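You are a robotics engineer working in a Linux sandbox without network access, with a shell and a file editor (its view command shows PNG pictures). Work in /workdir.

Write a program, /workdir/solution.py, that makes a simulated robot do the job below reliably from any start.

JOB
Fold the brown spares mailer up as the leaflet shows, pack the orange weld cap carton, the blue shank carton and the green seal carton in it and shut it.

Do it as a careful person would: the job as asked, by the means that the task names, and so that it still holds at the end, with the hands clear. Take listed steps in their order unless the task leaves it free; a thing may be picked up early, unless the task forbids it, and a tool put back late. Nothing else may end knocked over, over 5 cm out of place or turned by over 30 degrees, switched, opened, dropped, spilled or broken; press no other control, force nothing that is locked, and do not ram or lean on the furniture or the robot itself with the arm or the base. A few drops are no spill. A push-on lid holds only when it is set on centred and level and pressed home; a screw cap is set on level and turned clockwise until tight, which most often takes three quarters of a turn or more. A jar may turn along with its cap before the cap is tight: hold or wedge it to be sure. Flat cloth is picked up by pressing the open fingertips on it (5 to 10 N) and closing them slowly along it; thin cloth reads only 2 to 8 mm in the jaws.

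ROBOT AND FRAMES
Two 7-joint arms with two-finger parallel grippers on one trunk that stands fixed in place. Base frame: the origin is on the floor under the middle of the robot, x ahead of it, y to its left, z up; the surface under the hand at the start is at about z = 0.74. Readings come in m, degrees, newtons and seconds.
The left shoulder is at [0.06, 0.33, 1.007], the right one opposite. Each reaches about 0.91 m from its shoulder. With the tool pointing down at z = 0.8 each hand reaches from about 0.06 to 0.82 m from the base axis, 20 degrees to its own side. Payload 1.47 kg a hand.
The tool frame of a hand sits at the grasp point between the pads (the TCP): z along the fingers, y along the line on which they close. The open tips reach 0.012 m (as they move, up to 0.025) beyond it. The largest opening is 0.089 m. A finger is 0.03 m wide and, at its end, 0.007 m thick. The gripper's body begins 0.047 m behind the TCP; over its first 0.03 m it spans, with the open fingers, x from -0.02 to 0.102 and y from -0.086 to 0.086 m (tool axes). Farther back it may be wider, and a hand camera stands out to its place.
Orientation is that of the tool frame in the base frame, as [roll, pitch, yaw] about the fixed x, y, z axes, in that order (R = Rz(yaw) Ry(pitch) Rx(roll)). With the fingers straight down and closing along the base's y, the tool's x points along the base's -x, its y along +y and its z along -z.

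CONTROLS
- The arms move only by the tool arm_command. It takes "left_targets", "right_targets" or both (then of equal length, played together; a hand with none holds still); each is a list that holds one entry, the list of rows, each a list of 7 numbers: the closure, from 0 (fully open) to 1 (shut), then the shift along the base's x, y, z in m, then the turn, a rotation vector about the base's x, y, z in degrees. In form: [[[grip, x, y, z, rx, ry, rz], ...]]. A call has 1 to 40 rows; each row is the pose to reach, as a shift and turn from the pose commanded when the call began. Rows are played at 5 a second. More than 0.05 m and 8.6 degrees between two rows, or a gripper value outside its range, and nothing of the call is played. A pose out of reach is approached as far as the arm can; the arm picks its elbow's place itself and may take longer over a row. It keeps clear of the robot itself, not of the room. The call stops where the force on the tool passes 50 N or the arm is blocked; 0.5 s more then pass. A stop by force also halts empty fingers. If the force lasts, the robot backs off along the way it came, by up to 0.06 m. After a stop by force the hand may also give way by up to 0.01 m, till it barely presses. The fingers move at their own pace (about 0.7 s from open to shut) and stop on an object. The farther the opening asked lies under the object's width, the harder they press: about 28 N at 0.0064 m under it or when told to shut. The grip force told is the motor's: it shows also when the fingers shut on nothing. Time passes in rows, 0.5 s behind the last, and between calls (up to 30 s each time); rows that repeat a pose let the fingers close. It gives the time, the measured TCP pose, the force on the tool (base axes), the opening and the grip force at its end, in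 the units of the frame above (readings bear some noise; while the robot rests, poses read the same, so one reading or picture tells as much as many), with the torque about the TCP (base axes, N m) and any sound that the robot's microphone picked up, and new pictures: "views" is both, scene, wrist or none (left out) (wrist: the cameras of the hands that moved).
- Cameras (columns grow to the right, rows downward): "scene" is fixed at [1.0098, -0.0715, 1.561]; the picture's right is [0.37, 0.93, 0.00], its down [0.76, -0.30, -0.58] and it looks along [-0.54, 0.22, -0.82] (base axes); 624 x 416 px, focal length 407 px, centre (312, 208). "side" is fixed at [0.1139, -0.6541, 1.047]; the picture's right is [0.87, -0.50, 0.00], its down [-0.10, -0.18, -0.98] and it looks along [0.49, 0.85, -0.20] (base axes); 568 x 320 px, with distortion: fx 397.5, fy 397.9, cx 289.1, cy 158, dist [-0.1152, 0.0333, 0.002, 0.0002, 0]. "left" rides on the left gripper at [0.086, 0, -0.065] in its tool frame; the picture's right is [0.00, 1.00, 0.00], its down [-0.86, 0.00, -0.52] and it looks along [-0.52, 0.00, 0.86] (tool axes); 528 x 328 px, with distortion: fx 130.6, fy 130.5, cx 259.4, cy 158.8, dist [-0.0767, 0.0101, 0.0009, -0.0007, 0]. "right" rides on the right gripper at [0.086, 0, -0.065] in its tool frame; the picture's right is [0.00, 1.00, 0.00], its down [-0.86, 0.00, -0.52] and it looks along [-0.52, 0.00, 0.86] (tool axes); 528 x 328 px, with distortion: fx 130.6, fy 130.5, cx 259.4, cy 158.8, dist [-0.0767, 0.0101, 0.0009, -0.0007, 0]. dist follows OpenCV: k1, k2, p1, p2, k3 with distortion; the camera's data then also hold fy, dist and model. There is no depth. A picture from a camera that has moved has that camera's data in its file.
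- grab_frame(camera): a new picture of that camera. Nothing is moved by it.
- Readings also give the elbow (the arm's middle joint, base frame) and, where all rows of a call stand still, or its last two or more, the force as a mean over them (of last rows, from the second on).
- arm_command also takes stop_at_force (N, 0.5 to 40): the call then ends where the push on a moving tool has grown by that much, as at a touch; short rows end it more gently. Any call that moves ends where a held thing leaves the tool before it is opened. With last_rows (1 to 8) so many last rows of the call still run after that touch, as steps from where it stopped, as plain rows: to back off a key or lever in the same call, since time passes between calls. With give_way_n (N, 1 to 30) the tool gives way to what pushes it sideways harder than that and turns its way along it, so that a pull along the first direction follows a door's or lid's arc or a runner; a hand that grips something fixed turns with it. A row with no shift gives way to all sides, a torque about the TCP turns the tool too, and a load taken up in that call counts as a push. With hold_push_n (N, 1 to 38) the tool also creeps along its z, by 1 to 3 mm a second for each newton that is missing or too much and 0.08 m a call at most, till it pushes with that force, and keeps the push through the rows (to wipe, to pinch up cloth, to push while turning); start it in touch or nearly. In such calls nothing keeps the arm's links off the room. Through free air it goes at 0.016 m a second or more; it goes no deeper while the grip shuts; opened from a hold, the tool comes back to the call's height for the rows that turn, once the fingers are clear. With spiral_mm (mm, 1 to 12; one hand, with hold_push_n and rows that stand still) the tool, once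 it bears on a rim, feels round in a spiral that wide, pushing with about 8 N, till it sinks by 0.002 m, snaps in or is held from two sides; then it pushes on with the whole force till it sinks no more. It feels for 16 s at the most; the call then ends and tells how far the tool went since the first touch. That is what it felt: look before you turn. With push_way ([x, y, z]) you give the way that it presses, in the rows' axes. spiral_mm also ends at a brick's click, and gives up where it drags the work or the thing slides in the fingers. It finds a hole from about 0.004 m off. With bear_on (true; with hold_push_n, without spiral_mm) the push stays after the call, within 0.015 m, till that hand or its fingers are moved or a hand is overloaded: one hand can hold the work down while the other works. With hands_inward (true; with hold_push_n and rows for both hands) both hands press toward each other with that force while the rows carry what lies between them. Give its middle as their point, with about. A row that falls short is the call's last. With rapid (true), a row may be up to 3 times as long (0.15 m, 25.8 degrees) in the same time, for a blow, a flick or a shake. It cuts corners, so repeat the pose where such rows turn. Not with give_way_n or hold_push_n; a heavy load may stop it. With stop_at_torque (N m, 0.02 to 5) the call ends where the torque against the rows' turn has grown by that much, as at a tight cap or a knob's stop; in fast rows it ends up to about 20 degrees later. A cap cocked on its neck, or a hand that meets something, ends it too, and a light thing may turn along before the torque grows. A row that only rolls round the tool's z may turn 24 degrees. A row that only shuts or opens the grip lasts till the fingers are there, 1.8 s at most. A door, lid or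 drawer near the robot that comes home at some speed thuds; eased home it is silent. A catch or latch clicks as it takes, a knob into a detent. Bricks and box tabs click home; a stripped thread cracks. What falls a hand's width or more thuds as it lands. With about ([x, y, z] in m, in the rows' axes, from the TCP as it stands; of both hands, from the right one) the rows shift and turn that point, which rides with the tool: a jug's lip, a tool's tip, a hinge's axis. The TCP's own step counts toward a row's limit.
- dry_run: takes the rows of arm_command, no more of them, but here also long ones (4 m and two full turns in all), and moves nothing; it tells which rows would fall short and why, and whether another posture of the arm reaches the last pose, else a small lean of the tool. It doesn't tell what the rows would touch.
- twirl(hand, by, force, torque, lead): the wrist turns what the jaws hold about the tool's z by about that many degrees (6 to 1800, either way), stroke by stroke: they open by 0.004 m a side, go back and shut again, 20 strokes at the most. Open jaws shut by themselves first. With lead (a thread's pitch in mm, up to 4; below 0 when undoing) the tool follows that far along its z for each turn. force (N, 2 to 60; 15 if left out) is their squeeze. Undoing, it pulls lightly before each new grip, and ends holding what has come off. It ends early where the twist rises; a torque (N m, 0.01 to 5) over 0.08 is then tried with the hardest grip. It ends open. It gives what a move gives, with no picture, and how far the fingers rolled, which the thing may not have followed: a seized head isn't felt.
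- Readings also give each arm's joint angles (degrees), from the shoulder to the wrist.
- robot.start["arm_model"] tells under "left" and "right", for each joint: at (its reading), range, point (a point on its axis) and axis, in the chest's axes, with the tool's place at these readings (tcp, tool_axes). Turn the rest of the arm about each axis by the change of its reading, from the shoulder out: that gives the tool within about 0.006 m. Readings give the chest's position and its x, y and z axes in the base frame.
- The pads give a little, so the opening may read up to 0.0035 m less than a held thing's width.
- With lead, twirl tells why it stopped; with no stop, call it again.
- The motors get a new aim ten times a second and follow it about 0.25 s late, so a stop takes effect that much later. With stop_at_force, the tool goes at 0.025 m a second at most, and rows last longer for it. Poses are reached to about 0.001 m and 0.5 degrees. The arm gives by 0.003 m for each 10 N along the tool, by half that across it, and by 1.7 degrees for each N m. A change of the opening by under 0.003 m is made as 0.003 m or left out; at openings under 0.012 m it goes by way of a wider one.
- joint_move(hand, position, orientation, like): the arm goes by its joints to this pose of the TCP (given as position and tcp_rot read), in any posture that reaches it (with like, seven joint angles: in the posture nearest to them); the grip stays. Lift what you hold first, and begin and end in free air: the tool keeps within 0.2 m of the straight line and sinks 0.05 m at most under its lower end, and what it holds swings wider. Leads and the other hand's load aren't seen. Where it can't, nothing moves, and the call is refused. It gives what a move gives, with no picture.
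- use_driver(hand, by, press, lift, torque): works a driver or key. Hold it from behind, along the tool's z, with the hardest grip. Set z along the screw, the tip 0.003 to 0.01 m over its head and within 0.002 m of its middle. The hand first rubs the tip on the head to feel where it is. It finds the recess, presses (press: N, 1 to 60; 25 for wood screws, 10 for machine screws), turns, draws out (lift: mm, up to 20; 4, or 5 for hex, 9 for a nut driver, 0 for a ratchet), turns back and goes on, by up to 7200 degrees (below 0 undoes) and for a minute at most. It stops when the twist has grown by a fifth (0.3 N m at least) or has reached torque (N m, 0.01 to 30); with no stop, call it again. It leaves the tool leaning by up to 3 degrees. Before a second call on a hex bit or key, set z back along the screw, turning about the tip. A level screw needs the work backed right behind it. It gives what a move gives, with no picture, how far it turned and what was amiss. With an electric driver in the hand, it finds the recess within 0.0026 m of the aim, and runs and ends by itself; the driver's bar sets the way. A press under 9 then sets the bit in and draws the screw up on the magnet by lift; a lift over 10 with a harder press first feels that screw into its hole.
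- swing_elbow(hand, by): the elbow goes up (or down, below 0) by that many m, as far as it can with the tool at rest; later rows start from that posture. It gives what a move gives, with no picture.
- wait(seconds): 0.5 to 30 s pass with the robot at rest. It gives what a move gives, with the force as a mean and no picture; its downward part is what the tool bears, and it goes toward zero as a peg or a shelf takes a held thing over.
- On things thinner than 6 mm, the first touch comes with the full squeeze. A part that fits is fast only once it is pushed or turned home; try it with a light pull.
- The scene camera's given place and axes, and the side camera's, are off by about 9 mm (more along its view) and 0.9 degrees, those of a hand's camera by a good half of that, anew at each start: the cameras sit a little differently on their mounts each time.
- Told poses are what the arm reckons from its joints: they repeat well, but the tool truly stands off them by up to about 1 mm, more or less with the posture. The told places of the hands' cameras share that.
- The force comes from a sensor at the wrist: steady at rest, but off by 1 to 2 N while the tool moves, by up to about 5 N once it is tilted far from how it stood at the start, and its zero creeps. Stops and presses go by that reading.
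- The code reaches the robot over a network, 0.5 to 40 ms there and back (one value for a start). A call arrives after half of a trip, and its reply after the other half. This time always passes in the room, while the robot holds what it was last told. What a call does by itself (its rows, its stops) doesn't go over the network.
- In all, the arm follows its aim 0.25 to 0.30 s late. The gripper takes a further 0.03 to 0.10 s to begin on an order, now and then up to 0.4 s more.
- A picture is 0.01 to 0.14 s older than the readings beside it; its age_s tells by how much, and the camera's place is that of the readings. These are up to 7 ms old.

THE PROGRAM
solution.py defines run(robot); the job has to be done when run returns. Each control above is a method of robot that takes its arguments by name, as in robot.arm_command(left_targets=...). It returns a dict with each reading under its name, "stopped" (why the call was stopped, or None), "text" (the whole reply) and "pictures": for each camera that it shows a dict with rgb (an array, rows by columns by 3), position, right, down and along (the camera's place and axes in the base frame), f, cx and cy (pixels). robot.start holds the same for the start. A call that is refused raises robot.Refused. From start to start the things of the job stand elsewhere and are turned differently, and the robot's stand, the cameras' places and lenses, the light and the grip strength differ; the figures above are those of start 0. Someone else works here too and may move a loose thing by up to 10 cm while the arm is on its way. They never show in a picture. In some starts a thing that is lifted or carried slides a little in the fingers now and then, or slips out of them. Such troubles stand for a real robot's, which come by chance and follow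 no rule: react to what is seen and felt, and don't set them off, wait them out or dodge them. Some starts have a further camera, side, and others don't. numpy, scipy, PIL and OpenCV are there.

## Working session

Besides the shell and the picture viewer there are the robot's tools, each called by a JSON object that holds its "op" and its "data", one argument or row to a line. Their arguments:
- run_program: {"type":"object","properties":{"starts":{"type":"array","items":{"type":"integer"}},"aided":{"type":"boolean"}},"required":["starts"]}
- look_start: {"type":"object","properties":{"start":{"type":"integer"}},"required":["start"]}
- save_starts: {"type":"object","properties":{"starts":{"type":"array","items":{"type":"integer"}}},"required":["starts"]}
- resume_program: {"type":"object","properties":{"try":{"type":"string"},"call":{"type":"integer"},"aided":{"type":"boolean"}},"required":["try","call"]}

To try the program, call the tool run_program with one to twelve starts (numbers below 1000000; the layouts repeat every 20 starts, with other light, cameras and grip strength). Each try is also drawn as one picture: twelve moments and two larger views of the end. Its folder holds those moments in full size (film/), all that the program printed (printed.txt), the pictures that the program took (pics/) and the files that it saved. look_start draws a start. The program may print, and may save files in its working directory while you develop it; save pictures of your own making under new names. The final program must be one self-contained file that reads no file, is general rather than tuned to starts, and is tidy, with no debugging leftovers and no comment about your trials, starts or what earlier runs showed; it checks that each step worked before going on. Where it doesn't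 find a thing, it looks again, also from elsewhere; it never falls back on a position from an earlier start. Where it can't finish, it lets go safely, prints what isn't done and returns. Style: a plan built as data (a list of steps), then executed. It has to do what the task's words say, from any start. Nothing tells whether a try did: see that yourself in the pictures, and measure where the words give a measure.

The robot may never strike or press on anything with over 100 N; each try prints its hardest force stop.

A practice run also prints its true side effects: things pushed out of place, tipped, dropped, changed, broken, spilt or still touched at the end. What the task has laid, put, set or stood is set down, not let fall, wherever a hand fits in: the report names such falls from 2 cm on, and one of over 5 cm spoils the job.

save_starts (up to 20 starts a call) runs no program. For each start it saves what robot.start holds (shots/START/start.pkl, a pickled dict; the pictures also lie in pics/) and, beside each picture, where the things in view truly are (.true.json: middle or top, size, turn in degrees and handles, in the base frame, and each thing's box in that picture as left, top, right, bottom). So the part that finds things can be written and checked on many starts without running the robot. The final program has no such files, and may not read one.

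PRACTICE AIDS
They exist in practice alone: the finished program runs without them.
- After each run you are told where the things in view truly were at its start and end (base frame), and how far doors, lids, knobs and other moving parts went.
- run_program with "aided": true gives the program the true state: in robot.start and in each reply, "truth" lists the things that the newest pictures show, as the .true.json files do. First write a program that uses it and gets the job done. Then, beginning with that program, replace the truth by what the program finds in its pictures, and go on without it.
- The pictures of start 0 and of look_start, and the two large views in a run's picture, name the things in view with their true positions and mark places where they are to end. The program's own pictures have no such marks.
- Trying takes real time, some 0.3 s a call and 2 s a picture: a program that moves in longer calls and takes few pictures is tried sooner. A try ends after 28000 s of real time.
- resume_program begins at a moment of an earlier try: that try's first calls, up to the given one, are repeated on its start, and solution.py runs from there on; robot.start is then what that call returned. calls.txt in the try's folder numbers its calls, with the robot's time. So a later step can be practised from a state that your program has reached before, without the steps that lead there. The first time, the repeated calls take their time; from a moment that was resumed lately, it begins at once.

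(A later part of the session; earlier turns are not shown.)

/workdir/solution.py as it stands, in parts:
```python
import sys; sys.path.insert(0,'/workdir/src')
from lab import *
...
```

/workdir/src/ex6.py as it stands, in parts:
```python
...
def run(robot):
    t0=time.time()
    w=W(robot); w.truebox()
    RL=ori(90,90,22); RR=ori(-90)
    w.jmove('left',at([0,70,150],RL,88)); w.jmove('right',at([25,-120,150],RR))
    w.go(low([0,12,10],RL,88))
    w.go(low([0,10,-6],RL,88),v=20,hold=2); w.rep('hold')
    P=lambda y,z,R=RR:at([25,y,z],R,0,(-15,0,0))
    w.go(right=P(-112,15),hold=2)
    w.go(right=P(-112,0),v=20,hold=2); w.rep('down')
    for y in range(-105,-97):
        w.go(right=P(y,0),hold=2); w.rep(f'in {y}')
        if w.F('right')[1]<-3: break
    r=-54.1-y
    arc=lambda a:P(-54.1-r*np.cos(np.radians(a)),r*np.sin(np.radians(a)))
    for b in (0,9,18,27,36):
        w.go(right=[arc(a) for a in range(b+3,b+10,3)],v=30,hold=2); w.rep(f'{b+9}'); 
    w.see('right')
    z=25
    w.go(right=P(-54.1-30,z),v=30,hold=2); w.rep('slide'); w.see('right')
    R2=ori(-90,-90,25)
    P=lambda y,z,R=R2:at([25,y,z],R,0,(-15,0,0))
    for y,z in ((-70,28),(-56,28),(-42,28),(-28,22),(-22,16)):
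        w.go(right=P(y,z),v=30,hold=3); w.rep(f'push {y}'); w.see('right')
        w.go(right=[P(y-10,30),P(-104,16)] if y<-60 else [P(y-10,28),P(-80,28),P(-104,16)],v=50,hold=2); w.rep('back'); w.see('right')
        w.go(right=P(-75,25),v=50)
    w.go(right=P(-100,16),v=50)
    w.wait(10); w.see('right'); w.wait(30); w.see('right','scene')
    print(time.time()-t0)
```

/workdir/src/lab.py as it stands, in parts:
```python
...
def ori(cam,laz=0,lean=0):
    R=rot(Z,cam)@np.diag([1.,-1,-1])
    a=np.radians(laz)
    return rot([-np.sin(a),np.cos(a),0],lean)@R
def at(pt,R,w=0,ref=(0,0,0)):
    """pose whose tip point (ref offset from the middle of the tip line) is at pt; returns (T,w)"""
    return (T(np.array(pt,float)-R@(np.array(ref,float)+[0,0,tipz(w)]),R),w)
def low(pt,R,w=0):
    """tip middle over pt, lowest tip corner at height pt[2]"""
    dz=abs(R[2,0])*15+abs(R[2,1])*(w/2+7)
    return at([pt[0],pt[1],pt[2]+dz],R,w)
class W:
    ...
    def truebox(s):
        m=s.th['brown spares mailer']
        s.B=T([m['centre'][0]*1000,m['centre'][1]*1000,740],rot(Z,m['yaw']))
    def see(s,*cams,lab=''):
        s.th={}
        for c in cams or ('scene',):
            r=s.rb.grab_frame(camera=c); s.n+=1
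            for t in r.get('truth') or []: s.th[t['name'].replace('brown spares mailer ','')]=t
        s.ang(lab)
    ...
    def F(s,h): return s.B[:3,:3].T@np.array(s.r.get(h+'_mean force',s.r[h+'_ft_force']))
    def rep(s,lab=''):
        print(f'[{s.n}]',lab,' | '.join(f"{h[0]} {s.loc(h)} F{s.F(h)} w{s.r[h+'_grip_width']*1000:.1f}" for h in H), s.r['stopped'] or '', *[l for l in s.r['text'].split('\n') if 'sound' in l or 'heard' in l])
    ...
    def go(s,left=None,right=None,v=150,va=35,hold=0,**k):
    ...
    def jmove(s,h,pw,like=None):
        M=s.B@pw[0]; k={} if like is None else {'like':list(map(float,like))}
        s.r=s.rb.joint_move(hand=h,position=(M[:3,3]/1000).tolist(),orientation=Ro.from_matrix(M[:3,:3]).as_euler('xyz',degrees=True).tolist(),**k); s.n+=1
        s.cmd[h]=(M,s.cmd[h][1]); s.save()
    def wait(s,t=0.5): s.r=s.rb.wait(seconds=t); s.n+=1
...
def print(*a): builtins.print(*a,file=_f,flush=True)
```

```bash
cd /workdir; cat > src/ex8.py <<'E'
import sys; sys.path.insert(0,'/workdir/src')
from lab import *
def run(robot):
    t0=time.time()
    w=W(robot); w.truebox()
    RL=ori(0,90,15); RR=ori(0,-90,3.5)
    w.jmove('left',at([0,100,150],RL,0)); w.jmove('right',at([25,-90,150],RR))
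    w.go(low([20,90,10],RL,0))
    w.go(low([20,90,-6],RL,0),v=20,hold=2); w.rep('hold')
    wd=60; ref=(0,wd/2,0) if (RR@[0,1,0])[1]<0 else (0,-wd/2,0)
    P=lambda y,z,th=3.5:at([25,y,z],ori(0,-90,th),wd,ref)
    w.go(right=P(-112,15),hold=2)
    w.go(right=P(-112,0),v=20,hold=2); w.rep('down')
    for y in range(-105,-97):
        w.go(right=P(y,0),hold=2); w.rep(f'in {y}')
        if w.F('right')[1]<-4: break
    for z in (4,8,14,22):
        w.go(right=P(y+z*z/300,z),v=20,hold=2); w.rep(f'{z}'); 
    y+=22*22/300
    for th in (15,30,45):
        w.go(right=P(y,22,th),hold=2); w.rep(f'lean {th}'); 
    w.go(right=P(y+9,11,45),v=20,hold=2); w.rep('under'); w.see('right')
    w.go(left=[low([20,90,15],RL),low([20,25,25],ori(0,90,30))])
    w.go(left=low([20,22,-5],ori(0,90,30)),v=20,hold=2); w.rep('hold'); w.see('right')
    for y,z in ((-90,18),(-80,25),(-70,28),(-56,28),(-42,28),(-28,22),(-22,16)):
        w.go(right=P(y,z,45),v=30,hold=3); w.rep(f'push {y}'); w.see('right')
        if y<-75: continue
        w.go(right=[P(y-10,28,45),P(-95,8,45)] if y<-60 else [P(y-10,28,45),P(-80,26,45),P(-95,8,45)],v=50,hold=2); w.rep('back'); w.see('right')
        w.go(right=P(-75,25,45),v=50)
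    w.go(right=P(-100,16,45),v=50)
    w.wait(10); w.see('right'); w.wait(30); w.see('right','scene')
    print(time.time()-t0)
E
cp src/ex8.py solution.py
```

```text
(no output)
```

{"op": "run_program", "data": {
  "starts": [9],
  "aided": true
}}

```text
start 9: the program ran to its end; ended at 112 s after 59 calls; force stops 0; side effects: spares mailer is still touched; picture: runs/014_start9/film.png
truly, at the start (base frame, m): brown spares mailer middle [0.557, 0.003, 0.741], turned -15.0 degrees; orange weld cap carton middle [0.562, 0.381, 0.753], turned -81.0 degrees; brown spares mailer inside top [0.558, 0.007, 0.743], turned -15.0 degrees; blue shank carton middle [0.595, -0.164, 0.753], turned -13.0 degrees; green seal carton middle [0.675, 0.331, 0.75], turned 110.0 degrees; brown spares mailer left front ear middle [0.427, -0.043, 0.741], turned to -0.0 degrees (shut 90.0, open 0.0); brown spares mailer left wall top middle [0.414, 0.042, 0.741], turned to 0.0 degrees (shut 90.0, open 0.0); brown spares mailer left outer wall middle [0.442, 0.034, 0.741], turned to -0.0 degrees (shut 90.0, open 0.0); brown spares mailer left inner wall middle [0.387, 0.049, 0.741], turned to 0.0 degrees (shut 90.0, open 0.0); brown spares mailer front wall middle [0.536, -0.073, 0.741], turned to 0.0 degrees (shut 90.0, open 0.0); brown spares mailer left lid wing middle [0.501, 0.183, 0.741], turned to 0.0 degrees (shut 90.0, open 0.0); brown spares mailer left back ear middle [0.468, 0.108, 0.741], turned to 0.0 degrees (shut 90.0, open 0.0); brown spares mailer back wall middle [0.577, 0.08, 0.741], turned to -0.0 degrees (shut 90.0, open 0.0); brown spares mailer right front ear middle [0.646, -0.102, 0.741], turned to -0.0 degrees (shut 90.0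, open 0.0); brown spares mailer tuck flap middle [0.617, 0.227, 0.741], turned to -0.0 degrees (shut 90.0, open 0.0); brown spares mailer lid middle [0.598, 0.155, 0.741], turned to -0.0 degrees (shut 90.0, open 0.0)
truly, at the end (base frame, m): brown spares mailer middle [0.564, 0.014, 0.741], turned -15.0 degrees; orange weld cap carton middle [0.562, 0.381, 0.753], turned -81.0 degrees; brown spares mailer inside top [0.565, 0.018, 0.743], turned -15.0 degrees; blue shank carton middle [0.595, -0.164, 0.753], turned -13.0 degrees; green seal carton middle [0.675, 0.331, 0.75], turned 110.0 degrees; brown spares mailer front wall middle [0.544, -0.062, 0.742], turned to 1.2 degrees (shut 90.0, open 0.0); brown spares mailer back wall middle [0.585, 0.091, 0.741], turned to -0.0 degrees (shut 90.0, open 0.0); brown spares mailer right outer wall middle [0.679, -0.016, 0.742], turned to 0.1 degrees (shut 90.0, open 0.0); brown spares mailer right front ear middle [0.654, -0.09, 0.742], turned to -0.0 degrees (shut 90.0, open 0.0); brown spares mailer right back ear middle [0.694, 0.061, 0.742], turned to 0.0 degrees (shut 90.0, open 0.0); brown spares mailer right wall top middle [0.707, -0.023, 0.742], turned to -0.0 degrees (shut 90.0, open 0.0); brown spares mailer lid middle [0.604, 0.167, 0.742], turned to 0.1 degrees (shut 90.0, open 0.0); brown spares mailer left outer wall middle [0.449, 0.045, 0.742], turned to 0.1 degrees (shut 90.0, open 0.0); brown spares mailer left back ear middle [0.475, 0.119, 0.742], turned to 0.0 degrees (shut 90.0, open 0.0); brown spares mailer left front ear middle [0.435, -0.032, 0.742], turned to -0.0 degrees (shut 90.0, open 0.0); brown spares mailer right lid wing middle [0.702, 0.142, 0.742], turned to 0.0 degrees (shut 90.0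, open 0.0)
truly, parts that move: brown spares mailer left front ear turns from 90 (shut) to 0 (open) degrees: -0 at the start, -0 to -0 on the way, -0 at the end; brown spares mailer left wall top turns from 90 (shut) to 0 (open) degrees: 0 at the start, 0 to 0 on the way, 0 at the end; brown spares mailer left outer wall turns from 90 (shut) to 0 (open) degrees: -0 at the start, -0 to 0.1 on the way, 0.1 at the end; brown spares mailer left inner wall turns from 90 (shut) to 0 (open) degrees: 0 at the start, 0 to 0 on the way, 0 at the end; brown spares mailer front wall turns from 90 (shut) to 0 (open) degrees: 0 at the start, 0 to 2.1 on the way, 1.2 at the end; brown spares mailer left lid wing turns from 90 (shut) to 0 (open) degrees: 0 at the start, 0 to 0 on the way, 0 at the end; brown spares mailer left back ear turns from 90 (shut) to 0 (open) degrees: 0 at the start, 0 to 0 on the way, 0 at the end; brown spares mailer back wall turns from 90 (shut) to 0 (open) degrees: -0 at the start, -0 to 6.9 on the way, -0 at the end
```

```bash
cd /workdir; ./L | sed 's/l \[.*| r/r/'
```

```text
[4] hold r [ 25.1 -91.  162.4] F[ 0.1  0.1 -0.1] w88.7 
[6] down r [ 24.7 -82.7   2.5] F[0.  0.3 0.8] w60.0 
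[7] in -105 r [ 24.7 -75.2   2.5] F[ 0.3 -0.6  2.1] w60.4 
[8] in -104 r [ 24.7 -74.7   2.4] F[-0.  -1.6  2.9] w60.4 
[9] in -103 r [ 24.4 -73.9   2.3] F[-0.3 -1.6  1.1] w60.4 
[10] in -102 r [ 25.5 -73.7   2.4] F[-1.  -3.4  0.9] w60.8 
[11] in -101 r [ 25.4 -73.7   2.3] F[-0.  -3.9  0.5] w60.8 
[12] in -100 r [ 25.6 -72.9   2.3] F[-0.3 -5.   0.9] w60.8 
[13] 4 r [ 25.5 -72.7   4.9] F[ 0.5 -4.3 -0.1] w60.8 
[14] 8 r [ 25.4 -72.7   8.7] F[ 0.8 -4.1 -0.4] w60.8 
[15] 14 r [ 25.3 -72.   15.6] F[ 0.6 -4.2 -0.1] w60.8 
[16] 22 r [ 25.4 -71.1  22.9] F[-0.5 -4.5 -0.2] w60.8 
[17] lean 15 r [ 25.7 -71.5  30.4] F[ 0.8 -4.3 -0.2] w60.8 
[18] lean 30 r [ 25.7 -73.9  37.6] F[ 0.5 -4.4 -0.1] w60.8 
[19] lean 45 r [ 25.6 -78.4  44. ] F[ 0.6 -3.9 -0.5] w60.8 
[20] under r [ 26.6 -73.8  32.7] F[ 0.6 -9.   0. ] w61.6 
[21]  [0.562, 0.009, 0.744] -15.0 3 bw=2 fw=2
[23] hold r [ 24.6 -68.3  32.6] F[ 0.1  0.1 -0.1] w60.0 
[24]  [0.563, 0.014, 0.741] -15.0 0 fw=1
[25] push -90 r [ 24.6 -69.   39.5] F[0.2 0.1 0. ] w60.0 
[26]  [0.563, 0.014, 0.741] -15.0 0 fw=1
[27] push -80 r [ 24.6 -58.9  45.9] F[-0.1  0.2  0.1] w60.0 
[28]  [0.563, 0.014, 0.741] -15.0 0 fw=1
[29] push -70 r [ 24.4 -48.3  50. ] F[ 0.1 -0.   0.2] w60.0 
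[30]  [0.563, 0.014, 0.741] -15.0 0 fw=1
[31] back r [ 24.  -73.6  29. ] F[0.3 0.2 0.1] w60.0 
[32]  [0.563, 0.014, 0.741] -15.0 0 fw=1
[34] push -56 r [ 24.7 -34.8  49.2] F[-0.   0.3  0.1] w60.0 
[35]  [0.563, 0.014, 0.741] -15.0 0 fw=1
[36] back r [ 24.6 -73.5  29.3] F[0.2 0.  0.5] w60.0 
[37]  [0.563, 0.014, 0.741] -15.0 0 fw=1
[39] push -42 r [ 24.7 -20.4  49.7] F[ 0.2  0.1 -0. ] w60.0 
[40]  [0.563, 0.014, 0.741] -15.0 0 fw=1
[41] back r [ 24.8 -73.4  29.9] F[0.3 0.  0.1] w60.0 
[42]  [0.563, 0.014, 0.741] -15.0 0 fw=1
[44] push -28 r [25.8 -8.  42.4] F[ 0.6 -3.  -0.4] w60.0 
[45]  [0.564, 0.014, 0.741] -15.0 0 fw=1
[46] back r [ 25.1 -73.2  29.2] F[-0.   0.2  0.5] w60.0 
[47]  [0.564, 0.014, 0.741] -15.0 0 fw=1
[49] push -22 r [26.3 -3.3 36.7] F[ 0.5 -4.1 -0.9] w59.7 
[50]  [0.564, 0.014, 0.741] -15.0 0 fw=1
[51] back r [ 24.5 -73.4  29.2] F[0.2 0.4 0.2] w60.0 
[52]  [0.564, 0.014, 0.741] -15.0 0 fw=1
[56]  [0.564, 0.014, 0.741] -15.0 0 fw=1
[59]  [0.564, 0.014, 0.741] -15.0 0 fw=1
124.87496495246887
```

```bash
cd /workdir; cat > src/ex7.py <<'E'
import sys; sys.path.insert(0,'/workdir/src')
from lab import *
def run(robot):
    t0=time.time()
    w=W(robot); w.truebox()
    RL=ori(90,90,22); RR=ori(-90)
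    w.jmove('left',at([0,70,150],RL,88)); w.jmove('right',at([25,-120,150],RR))
    w.go(low([0,12,10],RL,88))
    w.go(low([0,8,-11],RL,88),v=20,hold=2); w.rep('hold')
    P=lambda y,z,R=RR:at([25,y,z],R,0,(-15,0,0))
    w.go(right=P(-112,15),hold=2)
    w.go(right=P(-112,-.5),v=20,hold=2); w.rep('down')
    for y in np.arange(-104,-90,1.5):
        w.go(right=P(y,-.5),hold=2); w.rep(f'in {y}')
        if w.F('right')[1]<-9: break
    r=-54.1-y
    arc=lambda a:P(-54.1-r*np.cos(np.radians(a)),r*np.sin(np.radians(a)))
    w.go(right=[arc(a) for a in (6,12,18)],v=100,hold=2); w.rep('18'); w.see('right')
    for b in (25,35,45):
        w.go(right=arc(b),v=30,hold=2); w.rep(f'{b}'); 
    w.see('right')
    if abs(w.F('right')[1])<0.3: return
    z=25
    w.go(right=P(-54.1-30,z),v=30,hold=2); w.rep('slide'); w.see('right')
    R2=ori(-90,-90,25)
    P=lambda y,z,R=R2:at([25,y,z],R,0,(-15,0,0))
    for y,z in ((-70,28),(-56,28),(-42,28),(-30,24)):
        w.go(right=P(y,z),v=30,hold=3); w.rep(f'push {y}'); w.see('right')
        w.go(right=[P(y-10,30),P(-104,16)] if y<-60 else [P(y-10,28),P(-80,28),P(-104,16)],v=50,hold=2); w.rep('back'); w.see('right')
        w.go(right=P(-75,25),v=50)
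    w.go(right=P(-100,16),v=50)
    w.wait(10); w.see('right'); w.wait(30); w.see('right','scene')
    print(time.time()-t0)
E
cp src/ex7.py solution.py
```

```text
(no output)
```

{"op": "run_program", "data": {
  "starts": [11],
  "aided": true
}}

```text
start 11: the program ran to its end; ended at 25 s after 17 calls; force stops 0; side effects: spares mailer is still touched; picture: runs/015_start11/film.png
truly, at the start (base frame, m): brown spares mailer middle [0.445, 0.05, 0.741], turned -99.0 degrees; orange weld cap carton middle [0.409, 0.374, 0.753], turned 71.0 degrees; brown spares mailer inside top [0.449, 0.05, 0.743], turned -99.0 degrees; blue shank carton middle [0.387, -0.355, 0.753], turned 2.0 degrees; green seal carton middle [0.615, 0.353, 0.75], turned -17.0 degrees; brown spares mailer right wall top middle [0.422, -0.096, 0.741], turned to 0.0 degrees (shut 90.0, open 0.0); brown spares mailer right inner wall middle [0.418, -0.124, 0.741], turned to 0.0 degrees (shut 90.0, open 0.0); brown spares mailer right outer wall middle [0.427, -0.067, 0.741], turned to -0.0 degrees (shut 90.0, open 0.0); brown spares mailer right back ear middle [0.505, -0.074, 0.741], turned to 0.0 degrees (shut 90.0, open 0.0); brown spares mailer right front ear middle [0.35, -0.049, 0.741], turned to -0.0 degrees (shut 90.0, open 0.0); brown spares mailer left inner wall middle [0.473, 0.224, 0.741], turned to 0.0 degrees (shut 90.0, open 0.0); brown spares mailer right lid wing middle [0.586, -0.074, 0.741], turned to 0.0 degrees (shut 90.0, open 0.0); brown spares mailer left wall top middle [0.468, 0.196, 0.741], turned to 0.0 degrees (shut 90.0, open 0.0); brown spares mailer back wall middle [0.524, 0.038, 0.741], turned to -0.0 degrees (shut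 90.0, open 0.0); brown spares mailer left back ear middle [0.54, 0.15, 0.741], turned to 0.0 degrees (shut 90.0, open 0.0); brown spares mailer left outer wall middle [0.464, 0.168, 0.741], turned to -0.0 degrees (shut 90.0, open 0.0)
truly, at the end (base frame, m): brown spares mailer middle [0.448, 0.049, 0.741], turned -99.0 degrees; orange weld cap carton middle [0.409, 0.374, 0.753], turned 71.0 degrees; brown spares mailer inside top [0.451, 0.048, 0.743], turned -99.0 degrees; blue shank carton middle [0.387, -0.355, 0.753], turned 2.0 degrees; green seal carton middle [0.615, 0.353, 0.75], turned -17.0 degrees; brown spares mailer front wall middle [0.369, 0.061, 0.742], turned to 1.0 degrees (shut 90.0, open 0.0); brown spares mailer back wall middle [0.526, 0.037, 0.742], turned to 0.0 degrees (shut 90.0, open 0.0); brown spares mailer right front ear middle [0.353, -0.051, 0.742], turned to 0.0 degrees (shut 90.0, open 0.0); brown spares mailer right outer wall middle [0.43, -0.069, 0.742], turned to 0.0 degrees (shut 90.0, open 0.0); brown spares mailer left outer wall middle [0.465, 0.167, 0.742], turned to 0.1 degrees (shut 90.0, open 0.0); brown spares mailer right back ear middle [0.508, -0.075, 0.742], turned to 0.0 degrees (shut 90.0, open 0.0); brown spares mailer left back ear middle [0.542, 0.15, 0.742], turned to 0.0 degrees (shut 90.0, open 0.0); brown spares mailer lid middle [0.603, 0.026, 0.742], turned to -0.0 degrees (shut 90.0, open 0.0); brown spares mailer right wall top middle [0.426, -0.097, 0.742], turned to -0.0 degrees (shut 90.0, open 0.0); brown spares mailer left front ear middle [0.387, 0.173, 0.742], turned to 0.0 degrees (shut 90.0, open 0.0); brown spares mailer left wall top middle [0.469, 0.195, 0.742], turned to -0.0 degrees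 (shut 90.0, open 0.0)
truly, parts that move: brown spares mailer right wall top turns from 90 (shut) to 0 (open) degrees: 0 at the start, 0 to 0 on the way, -0 at the end; brown spares mailer right inner wall turns from 90 (shut) to 0 (open) degrees: 0 at the start, 0 to 0 on the way, 0 at the end; brown spares mailer right outer wall turns from 90 (shut) to 0 (open) degrees: -0 at the start, -0 to -0 on the way, 0 at the end; brown spares mailer right back ear turns from 90 (shut) to 0 (open) degrees: 0 at the start, 0 to 0 on the way, 0 at the end; brown spares mailer right front ear turns from 90 (shut) to 0 (open) degrees: -0 at the start, -0 to -0 on the way, 0 at the end; brown spares mailer left inner wall turns from 90 (shut) to 0 (open) degrees: 0 at the start, 0 to 0 on the way, 0 at the end; brown spares mailer right lid wing turns from 90 (shut) to 0 (open) degrees: 0 at the start, 0 to 0 on the way, 0 at the end; brown spares mailer left wall top turns from 90 (shut) to 0 (open) degrees: 0 at the start, 0 to 0 on the way, -0 at the end
```

```bash
cd /workdir; ./L 
```

```text
[4] hold l [ 1.7 10.4  8. ] F[-6.  -5.2 25.4] w89.6 | r [  25.2 -120.6  162.3] F[ 0.1 -0.  -0.1] w88.8 
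[6] down l [ 1.9 10.5  7.9] F[-5.3 -4.8 25.1] w89.6 | r [  24.9 -127.5   -0.1] F[ 0.4 -0.   1.1] w0.0 
[7] in -104.0 l [ 1.9 10.6  7.9] F[-5.1 -4.5 25. ] w89.6 | r [  25.5 -119.6   -0.1] F[ 0.6 -1.7  0.3] w0.0 
[8] in -102.5 l [ 1.9 10.6  7.8] F[-5.  -4.5 24.9] w89.6 | r [  25.5 -119.5   -0.1] F[ 1.1 -3.1  0.4] w0.0 
[9] in -101.0 l [ 2.  10.7  7.8] F[-4.8 -4.1 24.7] w89.6 | r [  25.6 -119.4   -0.1] F[ 1.3 -5.9  1.3] w0.0 
[10] in -99.5 l [ 2.1 10.9  7.8] F[-4.4 -3.4 24.4] w89.6 | r [  25.6 -119.1    0. ] F[ 2.1 -7.8  2.4] w0.0 
[11] in -98.0 l [ 2.1 11.2  7.8] F[-4.2 -2.7 24. ] w89.6 | r [  25.6 -118.8    0. ] F[  3.7 -10.4   5.6] w0.0 
[12] 18 l [ 2.4 12.4  7.5] F[-2.9 -0.3 22.6] w89.6 | r [  25.  -111.4   13.8] F[-0.1  0.3  0. ] w0.0 
[13]  [0.448, 0.049, 0.741] -99.0 0 fw=1
[14] 25 l [ 2.4 12.4  7.5] F[-2.9 -0.3 22.6] w89.6 | r [  25.  -109.1   18.7] F[-0.1  0.1  0. ] w0.0 
[15] 35 l [ 2.4 12.4  7.5] F[-2.8 -0.3 22.6] w89.6 | r [  25.3 -105.3   25.2] F[-0.1  0.2  0.1] w0.0 
[16] 45 l [ 2.4 12.4  7.5] F[-2.9 -0.3 22.6] w89.6 | r [  24.7 -100.2   31.1] F[-0.   0.2 -0.1] w0.0 
[17]  [0.448, 0.049, 0.741] -99.0 0 fw=1
```

```bash
cd /workdir; cat > src/ex9.py <<'E'
import sys; sys.path.insert(0,'/workdir/src')
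from lab import *
def run(robot):
    t0=time.time()
    w=W(robot); w.truebox()
    RL=ori(180,180,15); RR=ori(0)
    w.jmove('left',at([-30,0,150],RL,88)); w.jmove('right',at([160,-72,150],RR))
    w.go(low([-20,-32,10],RL,88))
    w.go(low([-20,-32,-7],RL,88),v=20,hold=2); w.rep('hold')
    P=lambda x,z,R=RR:at([x,-73,z],R,0,(-15,0,0))
    w.go(right=P(150,15),hold=2)
    w.go(right=P(150,0),v=20,hold=2); w.rep('down')
    for x in range(141,130,-1):
        w.go(right=P(x,0),hold=2); w.rep(f'in {x}')
        if w.F('right')[0]>4: break
    r=x-90
    arc=lambda a:P(90+r*np.cos(np.radians(a)),r*np.sin(np.radians(a)))
    for b in (3,6,10,15,20,30,40,50,60):
        w.go(right=arc(b),v=30,hold=2); w.rep(f'{b}')
        if abs(w.F('right')[0])<0.3 and b<40: break
    w.see('right')
    w.go(right=P(150,30)); w.see('right')
    if b<60: return
    R2=ori(0,0,25)
    P=lambda x,z,R=R2:at([x,-76,z],R,0,(-15,0,0))
    w.go(right=P(140,16))
    for x,z in ((106,25),(92,28),(78,28),(66,24),(58,16)):
        w.go(right=P(112,20),v=50)
        w.go(right=P(x,z),v=30,hold=3); w.rep(f'push {x}'); w.see('right')
        w.go(right=[P(x+10,28),P(140,16)] if x>90 else [P(x+10,28),P(115,26),P(140,16)],v=50,hold=2); w.rep('back'); w.see('right')
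    w.wait(10); w.see('right'); w.wait(30); w.see('right','scene')
    print(time.time()-t0)
E
cp src/ex9.py solution.py
```

```text
(no output)
```

{"op": "run_program", "data": {
  "starts": [11],
  "aided": true
}}

```text
start 11: the program ran to its end; ended at 108 s after 54 calls; force stops 0; side effects: spares mailer is still touched; spares mailer front is still touched; picture: runs/016_start11/film.png
truly, at the start (base frame, m): brown spares mailer middle [0.445, 0.05, 0.741], turned -99.0 degrees; orange weld cap carton middle [0.409, 0.374, 0.753], turned 71.0 degrees; brown spares mailer inside top [0.449, 0.05, 0.743], turned -99.0 degrees; blue shank carton middle [0.387, -0.355, 0.753], turned 2.0 degrees; green seal carton middle [0.615, 0.353, 0.75], turned -17.0 degrees; brown spares mailer right wall top middle [0.422, -0.096, 0.741], turned to 0.0 degrees (shut 90.0, open 0.0); brown spares mailer right inner wall middle [0.418, -0.124, 0.741], turned to 0.0 degrees (shut 90.0, open 0.0); brown spares mailer right outer wall middle [0.427, -0.067, 0.741], turned to -0.0 degrees (shut 90.0, open 0.0); brown spares mailer right back ear middle [0.505, -0.074, 0.741], turned to 0.0 degrees (shut 90.0, open 0.0); brown spares mailer right front ear middle [0.35, -0.049, 0.741], turned to -0.0 degrees (shut 90.0, open 0.0); brown spares mailer left inner wall middle [0.473, 0.224, 0.741], turned to 0.0 degrees (shut 90.0, open 0.0); brown spares mailer right lid wing middle [0.586, -0.074, 0.741], turned to 0.0 degrees (shut 90.0, open 0.0); brown spares mailer left wall top middle [0.468, 0.196, 0.741], turned to 0.0 degrees (shut 90.0, open 0.0); brown spares mailer back wall middle [0.524, 0.038, 0.741], turned to -0.0 degrees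 (shut 90.0, open 0.0); brown spares mailer left back ear middle [0.54, 0.15, 0.741], turned to 0.0 degrees (shut 90.0, open 0.0); brown spares mailer left outer wall middle [0.464, 0.168, 0.741], turned to -0.0 degrees (shut 90.0, open 0.0)
truly, at the end (base frame, m): brown spares mailer middle [0.446, 0.05, 0.741], turned -99.0 degrees; orange weld cap carton middle [0.409, 0.374, 0.753], turned 71.0 degrees; brown spares mailer inside top [0.45, 0.049, 0.743], turned -99.0 degrees; blue shank carton middle [0.387, -0.355, 0.753], turned 2.0 degrees; green seal carton middle [0.615, 0.353, 0.75], turned -17.0 degrees; brown spares mailer front wall middle [0.368, 0.062, 0.741], turned to -0.0 degrees (shut 90.0, open 0.0); brown spares mailer right front ear middle [0.354, -0.03, 0.765], turned to 82.4 degrees (shut 90.0, open 0.0); brown spares mailer right inner wall middle [0.418, -0.124, 0.742], turned to 0.0 degrees (shut 90.0, open 0.0); brown spares mailer right wall top middle [0.423, -0.096, 0.742], turned to -0.0 degrees (shut 90.0, open 0.0); brown spares mailer right outer wall middle [0.427, -0.068, 0.741], turned to -0.0 degrees (shut 90.0, open 0.0); brown spares mailer left outer wall middle [0.465, 0.167, 0.741], turned to 0.0 degrees (shut 90.0, open 0.0); brown spares mailer left front ear middle [0.387, 0.174, 0.742], turned to 0.0 degrees (shut 90.0, open 0.0); brown spares mailer back wall middle [0.525, 0.037, 0.741], turned to -0.0 degrees (shut 90.0, open 0.0); brown spares mailer left wall top middle [0.469, 0.196, 0.742], turned to -0.0 degrees (shut 90.0, open 0.0); brown spares mailer left back ear middle [0.541, 0.149, 0.742], turned to 0.0 degrees (shut 90.0, open 0.0); brown spares mailer left inner wall middle [0.474, 0.224, 0.742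], turned to -0.0 degrees (shut 90.0, open 0.0)
truly, parts that move: brown spares mailer right wall top turns from 90 (shut) to 0 (open) degrees: 0 at the start, 0 to 0 on the way, -0 at the end; brown spares mailer right inner wall turns from 90 (shut) to 0 (open) degrees: 0 at the start, 0 to 0 on the way, 0 at the end; brown spares mailer right outer wall turns from 90 (shut) to 0 (open) degrees: -0 at the start, -0 to -0 on the way, -0 at the end; brown spares mailer right back ear turns from 90 (shut) to 0 (open) degrees: 0 at the start, 0 to 0 on the way, 0 at the end; brown spares mailer right front ear turns from 90 (shut) to 0 (open) degrees: -0 at the start, -0 to 155.7 on the way, 82.4 at the end; brown spares mailer left inner wall turns from 90 (shut) to 0 (open) degrees: 0 at the start, 0 to 0 on the way, -0 at the end; brown spares mailer right lid wing turns from 90 (shut) to 0 (open) degrees: 0 at the start, 0 to 0 on the way, 0 at the end; brown spares mailer left wall top turns from 90 (shut) to 0 (open) degrees: 0 at the start, 0 to 0 on the way, -0 at the end
```

```bash
cd /workdir; ./L | sed 's/l \[.*| r/r/'
```

```text
[4] hold r [160.2 -72.1 162.6] F[ 0.  -0.   0.3] w88.8 
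[6] down r [165.4 -73.4   0.2] F[-0.2 -0.1 -0.1] w0.0 
[7] in 141 r [156.3 -73.3   0.4] F[ 0.2 -0.1  0. ] w0.0 
[8] in 140 r [155.2 -73.1   0.3] F[ 0.5 -0.4  0.7] w0.0 
[9] in 139 r [154.7 -72.8   0.5] F[ 0.8 -0.2  0.2] w0.0 
[10] in 138 r [154.7 -72.9   0.6] F[2.7 0.9 0.1] w0.0 
[11] in 137 r [154.7 -72.8   0.5] F[ 4.2 -0.5  0.7] w0.0 
[12] 3 r [154.6 -72.9   2.1] F[ 4.  -0.4 -0.1] w0.0 
[13] 6 r [154.8 -73.    4.9] F[ 3.8 -0.3 -0. ] w0.0 
[14] 10 r [154.1 -72.9   7.7] F[5.2 0.4 0.1] w0.0 
[15] 15 r [153.1 -73.   11.9] F[5.1 0.4 0.4] w0.0 
[16] 20 r [152.3 -73.2  16.4] F[5.1 0.7 0.5] w0.0 
[17] 30 r [148.6 -72.7  24.5] F[ 7.  -1.   2.5] w0.0 
[18] 40 r [144.4 -72.8  31.1] F[ 7.2 -1.1  4.3] w0.0 
[19] 50 r [137.8 -73.   38.4] F[ 6.4 -1.2  5.9] w0.0 
[20] 60 r [130.8 -72.9  43.5] F[ 5.3 -1.9  7.2] w0.0 
[21]  [0.446, 0.05, 0.741] -99.0 0 rfe=60
[23]  [0.446, 0.05, 0.741] -99.0 0 rfe=27
[26] push 106 r [119.6 -76.5  18.6] F[-0.2 -0.3 -0.4] w0.0 
[27]  [0.446, 0.05, 0.741] -99.0 0 rfe=61
[28] back r [153.3 -76.3  10.1] F[-0.8  0.   0.1] w0.0 
[29]  [0.446, 0.05, 0.741] -99.0 0 rfe=30
[31] push 92 r [105.9 -77.   21.5] F[ 0.4  0.3 -0.5] w0.0 
[32]  [0.446, 0.05, 0.741] -99.0 0 rfe=88
[33] back r [153.8 -76.5   9.8] F[-0.9 -0.   0.1] w0.0 
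[34]  [0.446, 0.05, 0.741] -99.0 0 rfe=44
[36] push 78 r [ 91.3 -76.5  21.8] F[0.  0.2 0.4] w0.0 
[37]  [0.446, 0.05, 0.741] -99.0 0 rfe=117
[38] back r [153.5 -76.3   9.8] F[-0.6 -0.1 -0.1] w0.0 
[39]  [0.446, 0.05, 0.741] -99.0 0 rfe=60
[41] push 66 r [ 78.9 -76.2  18.2] F[-0.2 -0.1  0.7] w0.0 
[42]  [0.446, 0.05, 0.741] -99.0 0 rfe=139
[43] back r [153.2 -76.4  10. ] F[-0.8 -0.  -0.2] w0.0 
[44]  [0.446, 0.05, 0.741] -99.0 0 rfe=72
[46] push 58 r [ 73.  -75.7  10.6] F[ 3.6 -0.2  3.2] w0.0 
[47]  [0.446, 0.05, 0.741] -99.0 0 rfe=156
[48] back r [153.4 -76.6   9.4] F[-0.7  0.1 -0.1] w0.0 
[49]  [0.446, 0.05, 0.741] -99.0 0 rfe=82
[51]  [0.446, 0.05, 0.741] -99.0 0 rfe=82
[54]  [0.446, 0.05, 0.741] -99.0 0 rfe=82
159.51751041412354
```

```bash
cd /workdir
cat > src/ex7.py <<'E'
import sys; sys.path.insert(0,'/workdir/src')
from lab import *
def run(robot):
    t0=time.time()
    w=W(robot); w.truebox()
    RL=ori(90,90,22); RR=ori(-90)
    w.jmove('left',at([0,70,150],RL,88)); w.jmove('right',at([25,-120,150],RR))
    w.go(low([0,12,10],RL,88))
    w.go(low([0,8,-10],RL,88),v=20,hold=2); w.rep('hold')
    def trial(lean,wd,N,rows,**k):
        R=ori(-90,-90,lean); x=25 if wd<20 else 0
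        z0=0.3+max(0,30*np.sin(np.radians(lean)))
        P=lambda y,z:at([x,y,z+z0],R,wd,(-15,0,0))
        w.go(right=P(-112,15),hold=2)
        w.go(right=P(-110,0),v=20,hold=2)
        for y in np.arange(-104,-90,1.5):
            w.go(right=P(y,0),hold=1)
            if w.F('right')[1]<-N: break
        w.rep(f'lean {lean} w {wd} in {y}')
        w.go(right=[P(y+a,b) for a,b in rows],v=200,hold=2,**k); w.rep('up')
        if abs(w.F('right')[1])>0.8:
            w.see('right'); print('OK'); return True
        w.go(right=P(-112,15))
    for a in [(0,0,4,[(2,8),(5,16)]),(0,0,4,[(6,16)]),(-4,0,5,[(3,8),(7,16)]),(0,70,4,[(2,8),(5,16)]),(-4,70,5,[(3,8),(7,16)])]:
        if trial(*a): break
E
cp src/ex7.py solution.py
```

```text
(no output)
```

{"op": "run_program", "data": {
  "starts": [11],
  "aided": true
}}

```text
start 11: the program ran to its end; ended at 26 s after 19 calls; force stops 0; side effects: spares mailer is still touched; picture: runs/017_start11/film.png
truly, at the start (base frame, m): brown spares mailer middle [0.445, 0.05, 0.741], turned -99.0 degrees; orange weld cap carton middle [0.409, 0.374, 0.753], turned 71.0 degrees; brown spares mailer inside top [0.449, 0.05, 0.743], turned -99.0 degrees; blue shank carton middle [0.387, -0.355, 0.753], turned 2.0 degrees; green seal carton middle [0.615, 0.353, 0.75], turned -17.0 degrees; brown spares mailer right wall top middle [0.422, -0.096, 0.741], turned to 0.0 degrees (shut 90.0, open 0.0); brown spares mailer right inner wall middle [0.418, -0.124, 0.741], turned to 0.0 degrees (shut 90.0, open 0.0); brown spares mailer right outer wall middle [0.427, -0.067, 0.741], turned to -0.0 degrees (shut 90.0, open 0.0); brown spares mailer right back ear middle [0.505, -0.074, 0.741], turned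 to 0.0 degrees (shut 90.0, open 0.0); brown spares mailer right front ear middle [0.35, -0.049, 0.741], turned to -0.0 degrees (shut 90.0, open 0.0); brown spares mailer left inner wall middle [0.473, 0.224, 0.741], turned to 0.0 degrees (shut 90.0, open 0.0); brown spares mailer right lid wing middle [0.586, -0.074, 0.741], turned to 0.0 degrees (shut 90.0, open 0.0); brown spares mailer left wall top middle [0.468, 0.196, 0.741], turned to 0.0 degrees (shut 90.0, open 0.0); brown spares mailer back wall middle [0.524, 0.038, 0.741], turned to -0.0 degrees (shut 90.0, open 0.0); brown spares mailer left back ear middle [0.54, 0.15, 0.741], turned to 0.0 degrees (shut 90.0, open 0.0); brown spares mailer left outer wall middle [0.464, 0.168, 0.741], turned to -0.0 degrees (shut 90.0, open 0.0)
truly, at the end (base frame, m): brown spares mailer middle [0.448, 0.048, 0.741], turned -98.0 degrees; orange weld cap carton middle [0.409, 0.374, 0.753], turned 71.0 degrees; brown spares mailer inside top [0.452, 0.047, 0.743], turned -98.0 degrees; blue shank carton middle [0.387, -0.355, 0.753], turned 2.0 degrees; green seal carton middle [0.615, 0.353, 0.75], turned -17.0 degrees; brown spares mailer front wall middle [0.369, 0.059, 0.742], turned to 0.1 degrees (shut 90.0, open 0.0); brown spares mailer back wall middle [0.527, 0.037, 0.741], turned to -0.0 degrees (shut 90.0, open 0.0); brown spares mailer right front ear middle [0.355, -0.054, 0.742], turned to 0.0 degrees (shut 90.0, open 0.0); brown spares mailer right outer wall middle [0.432, -0.07, 0.742], turned to 0.0 degrees (shut 90.0, open 0.0); brown spares mailer left outer wall middle [0.464, 0.166, 0.742], turned to 0.1 degrees (shut 90.0, open 0.0); brown spares mailer right back ear middle [0.51, -0.075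, 0.742], turned to 0.0 degrees (shut 90.0, open 0.0); brown spares mailer left back ear middle [0.541, 0.15, 0.742], turned to 0.0 degrees (shut 90.0, open 0.0); brown spares mailer left front ear middle [0.386, 0.171, 0.742], turned to 0.0 degrees (shut 90.0, open 0.0); brown spares mailer lid middle [0.604, 0.027, 0.741], turned to 0.0 degrees (shut 90.0, open 0.0); brown spares mailer right wall top middle [0.428, -0.099, 0.742], turned to 0.0 degrees (shut 90.0, open 0.0); brown spares mailer left wall top middle [0.468, 0.195, 0.742], turned to 0.0 degrees (shut 90.0, open 0.0)
truly, parts that move: brown spares mailer right wall top turns from 90 (shut) to 0 (open) degrees: 0 at the start, 0 to 0 on the way, 0 at the end; brown spares mailer right inner wall turns from 90 (shut) to 0 (open) degrees: 0 at the start, 0 to 0 on the way, 0 at the end; brown spares mailer right outer wall turns from 90 (shut) to 0 (open) degrees: -0 at the start, -0 to -0 on the way, 0 at the end; brown spares mailer right back ear turns from 90 (shut) to 0 (open) degrees: 0 at the start, 0 to 0 on the way, 0 at the end; brown spares mailer right front ear turns from 90 (shut) to 0 (open) degrees: -0 at the start, -0 to -0 on the way, 0 at the end; brown spares mailer left inner wall turns from 90 (shut) to 0 (open) degrees: 0 at the start, 0 to 0 on the way, 0 at the end; brown spares mailer right lid wing turns from 90 (shut) to 0 (open) degrees: 0 at the start, 0 to 0 on the way, 0 at the end; brown spares mailer left wall top turns from 90 (shut) to 0 (open) degrees: 0 at the start, 0 to 0 on the way, 0 at the end
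```

```bash
cd /workdir; ./L | sed 's/l \[.*| r/r/'
```

```text
[4] hold r [  25.2 -120.5  162.4] F[-0.1 -0.   0. ] w88.8 
[9] lean 0 w 0 in -101.0 r [  24.8 -119.4    0.6] F[ 0.9 -5.4  1.7] w0.0 
[10] up r [  25.  -111.2   16.2] F[-0.1 -0.3  0.1] w0.0 
[17] lean 0 w 0 in -99.5 r [  24.8 -118.7   -0.1] F[ 0.7 -5.8  1.7] w0.0 
[18] up r [  25.2 -108.8   16. ] F[ 0.3 -1.1 -0.3] w0.0 
[19]  [0.448, 0.048, 0.741] -98.0 0 
OK
```

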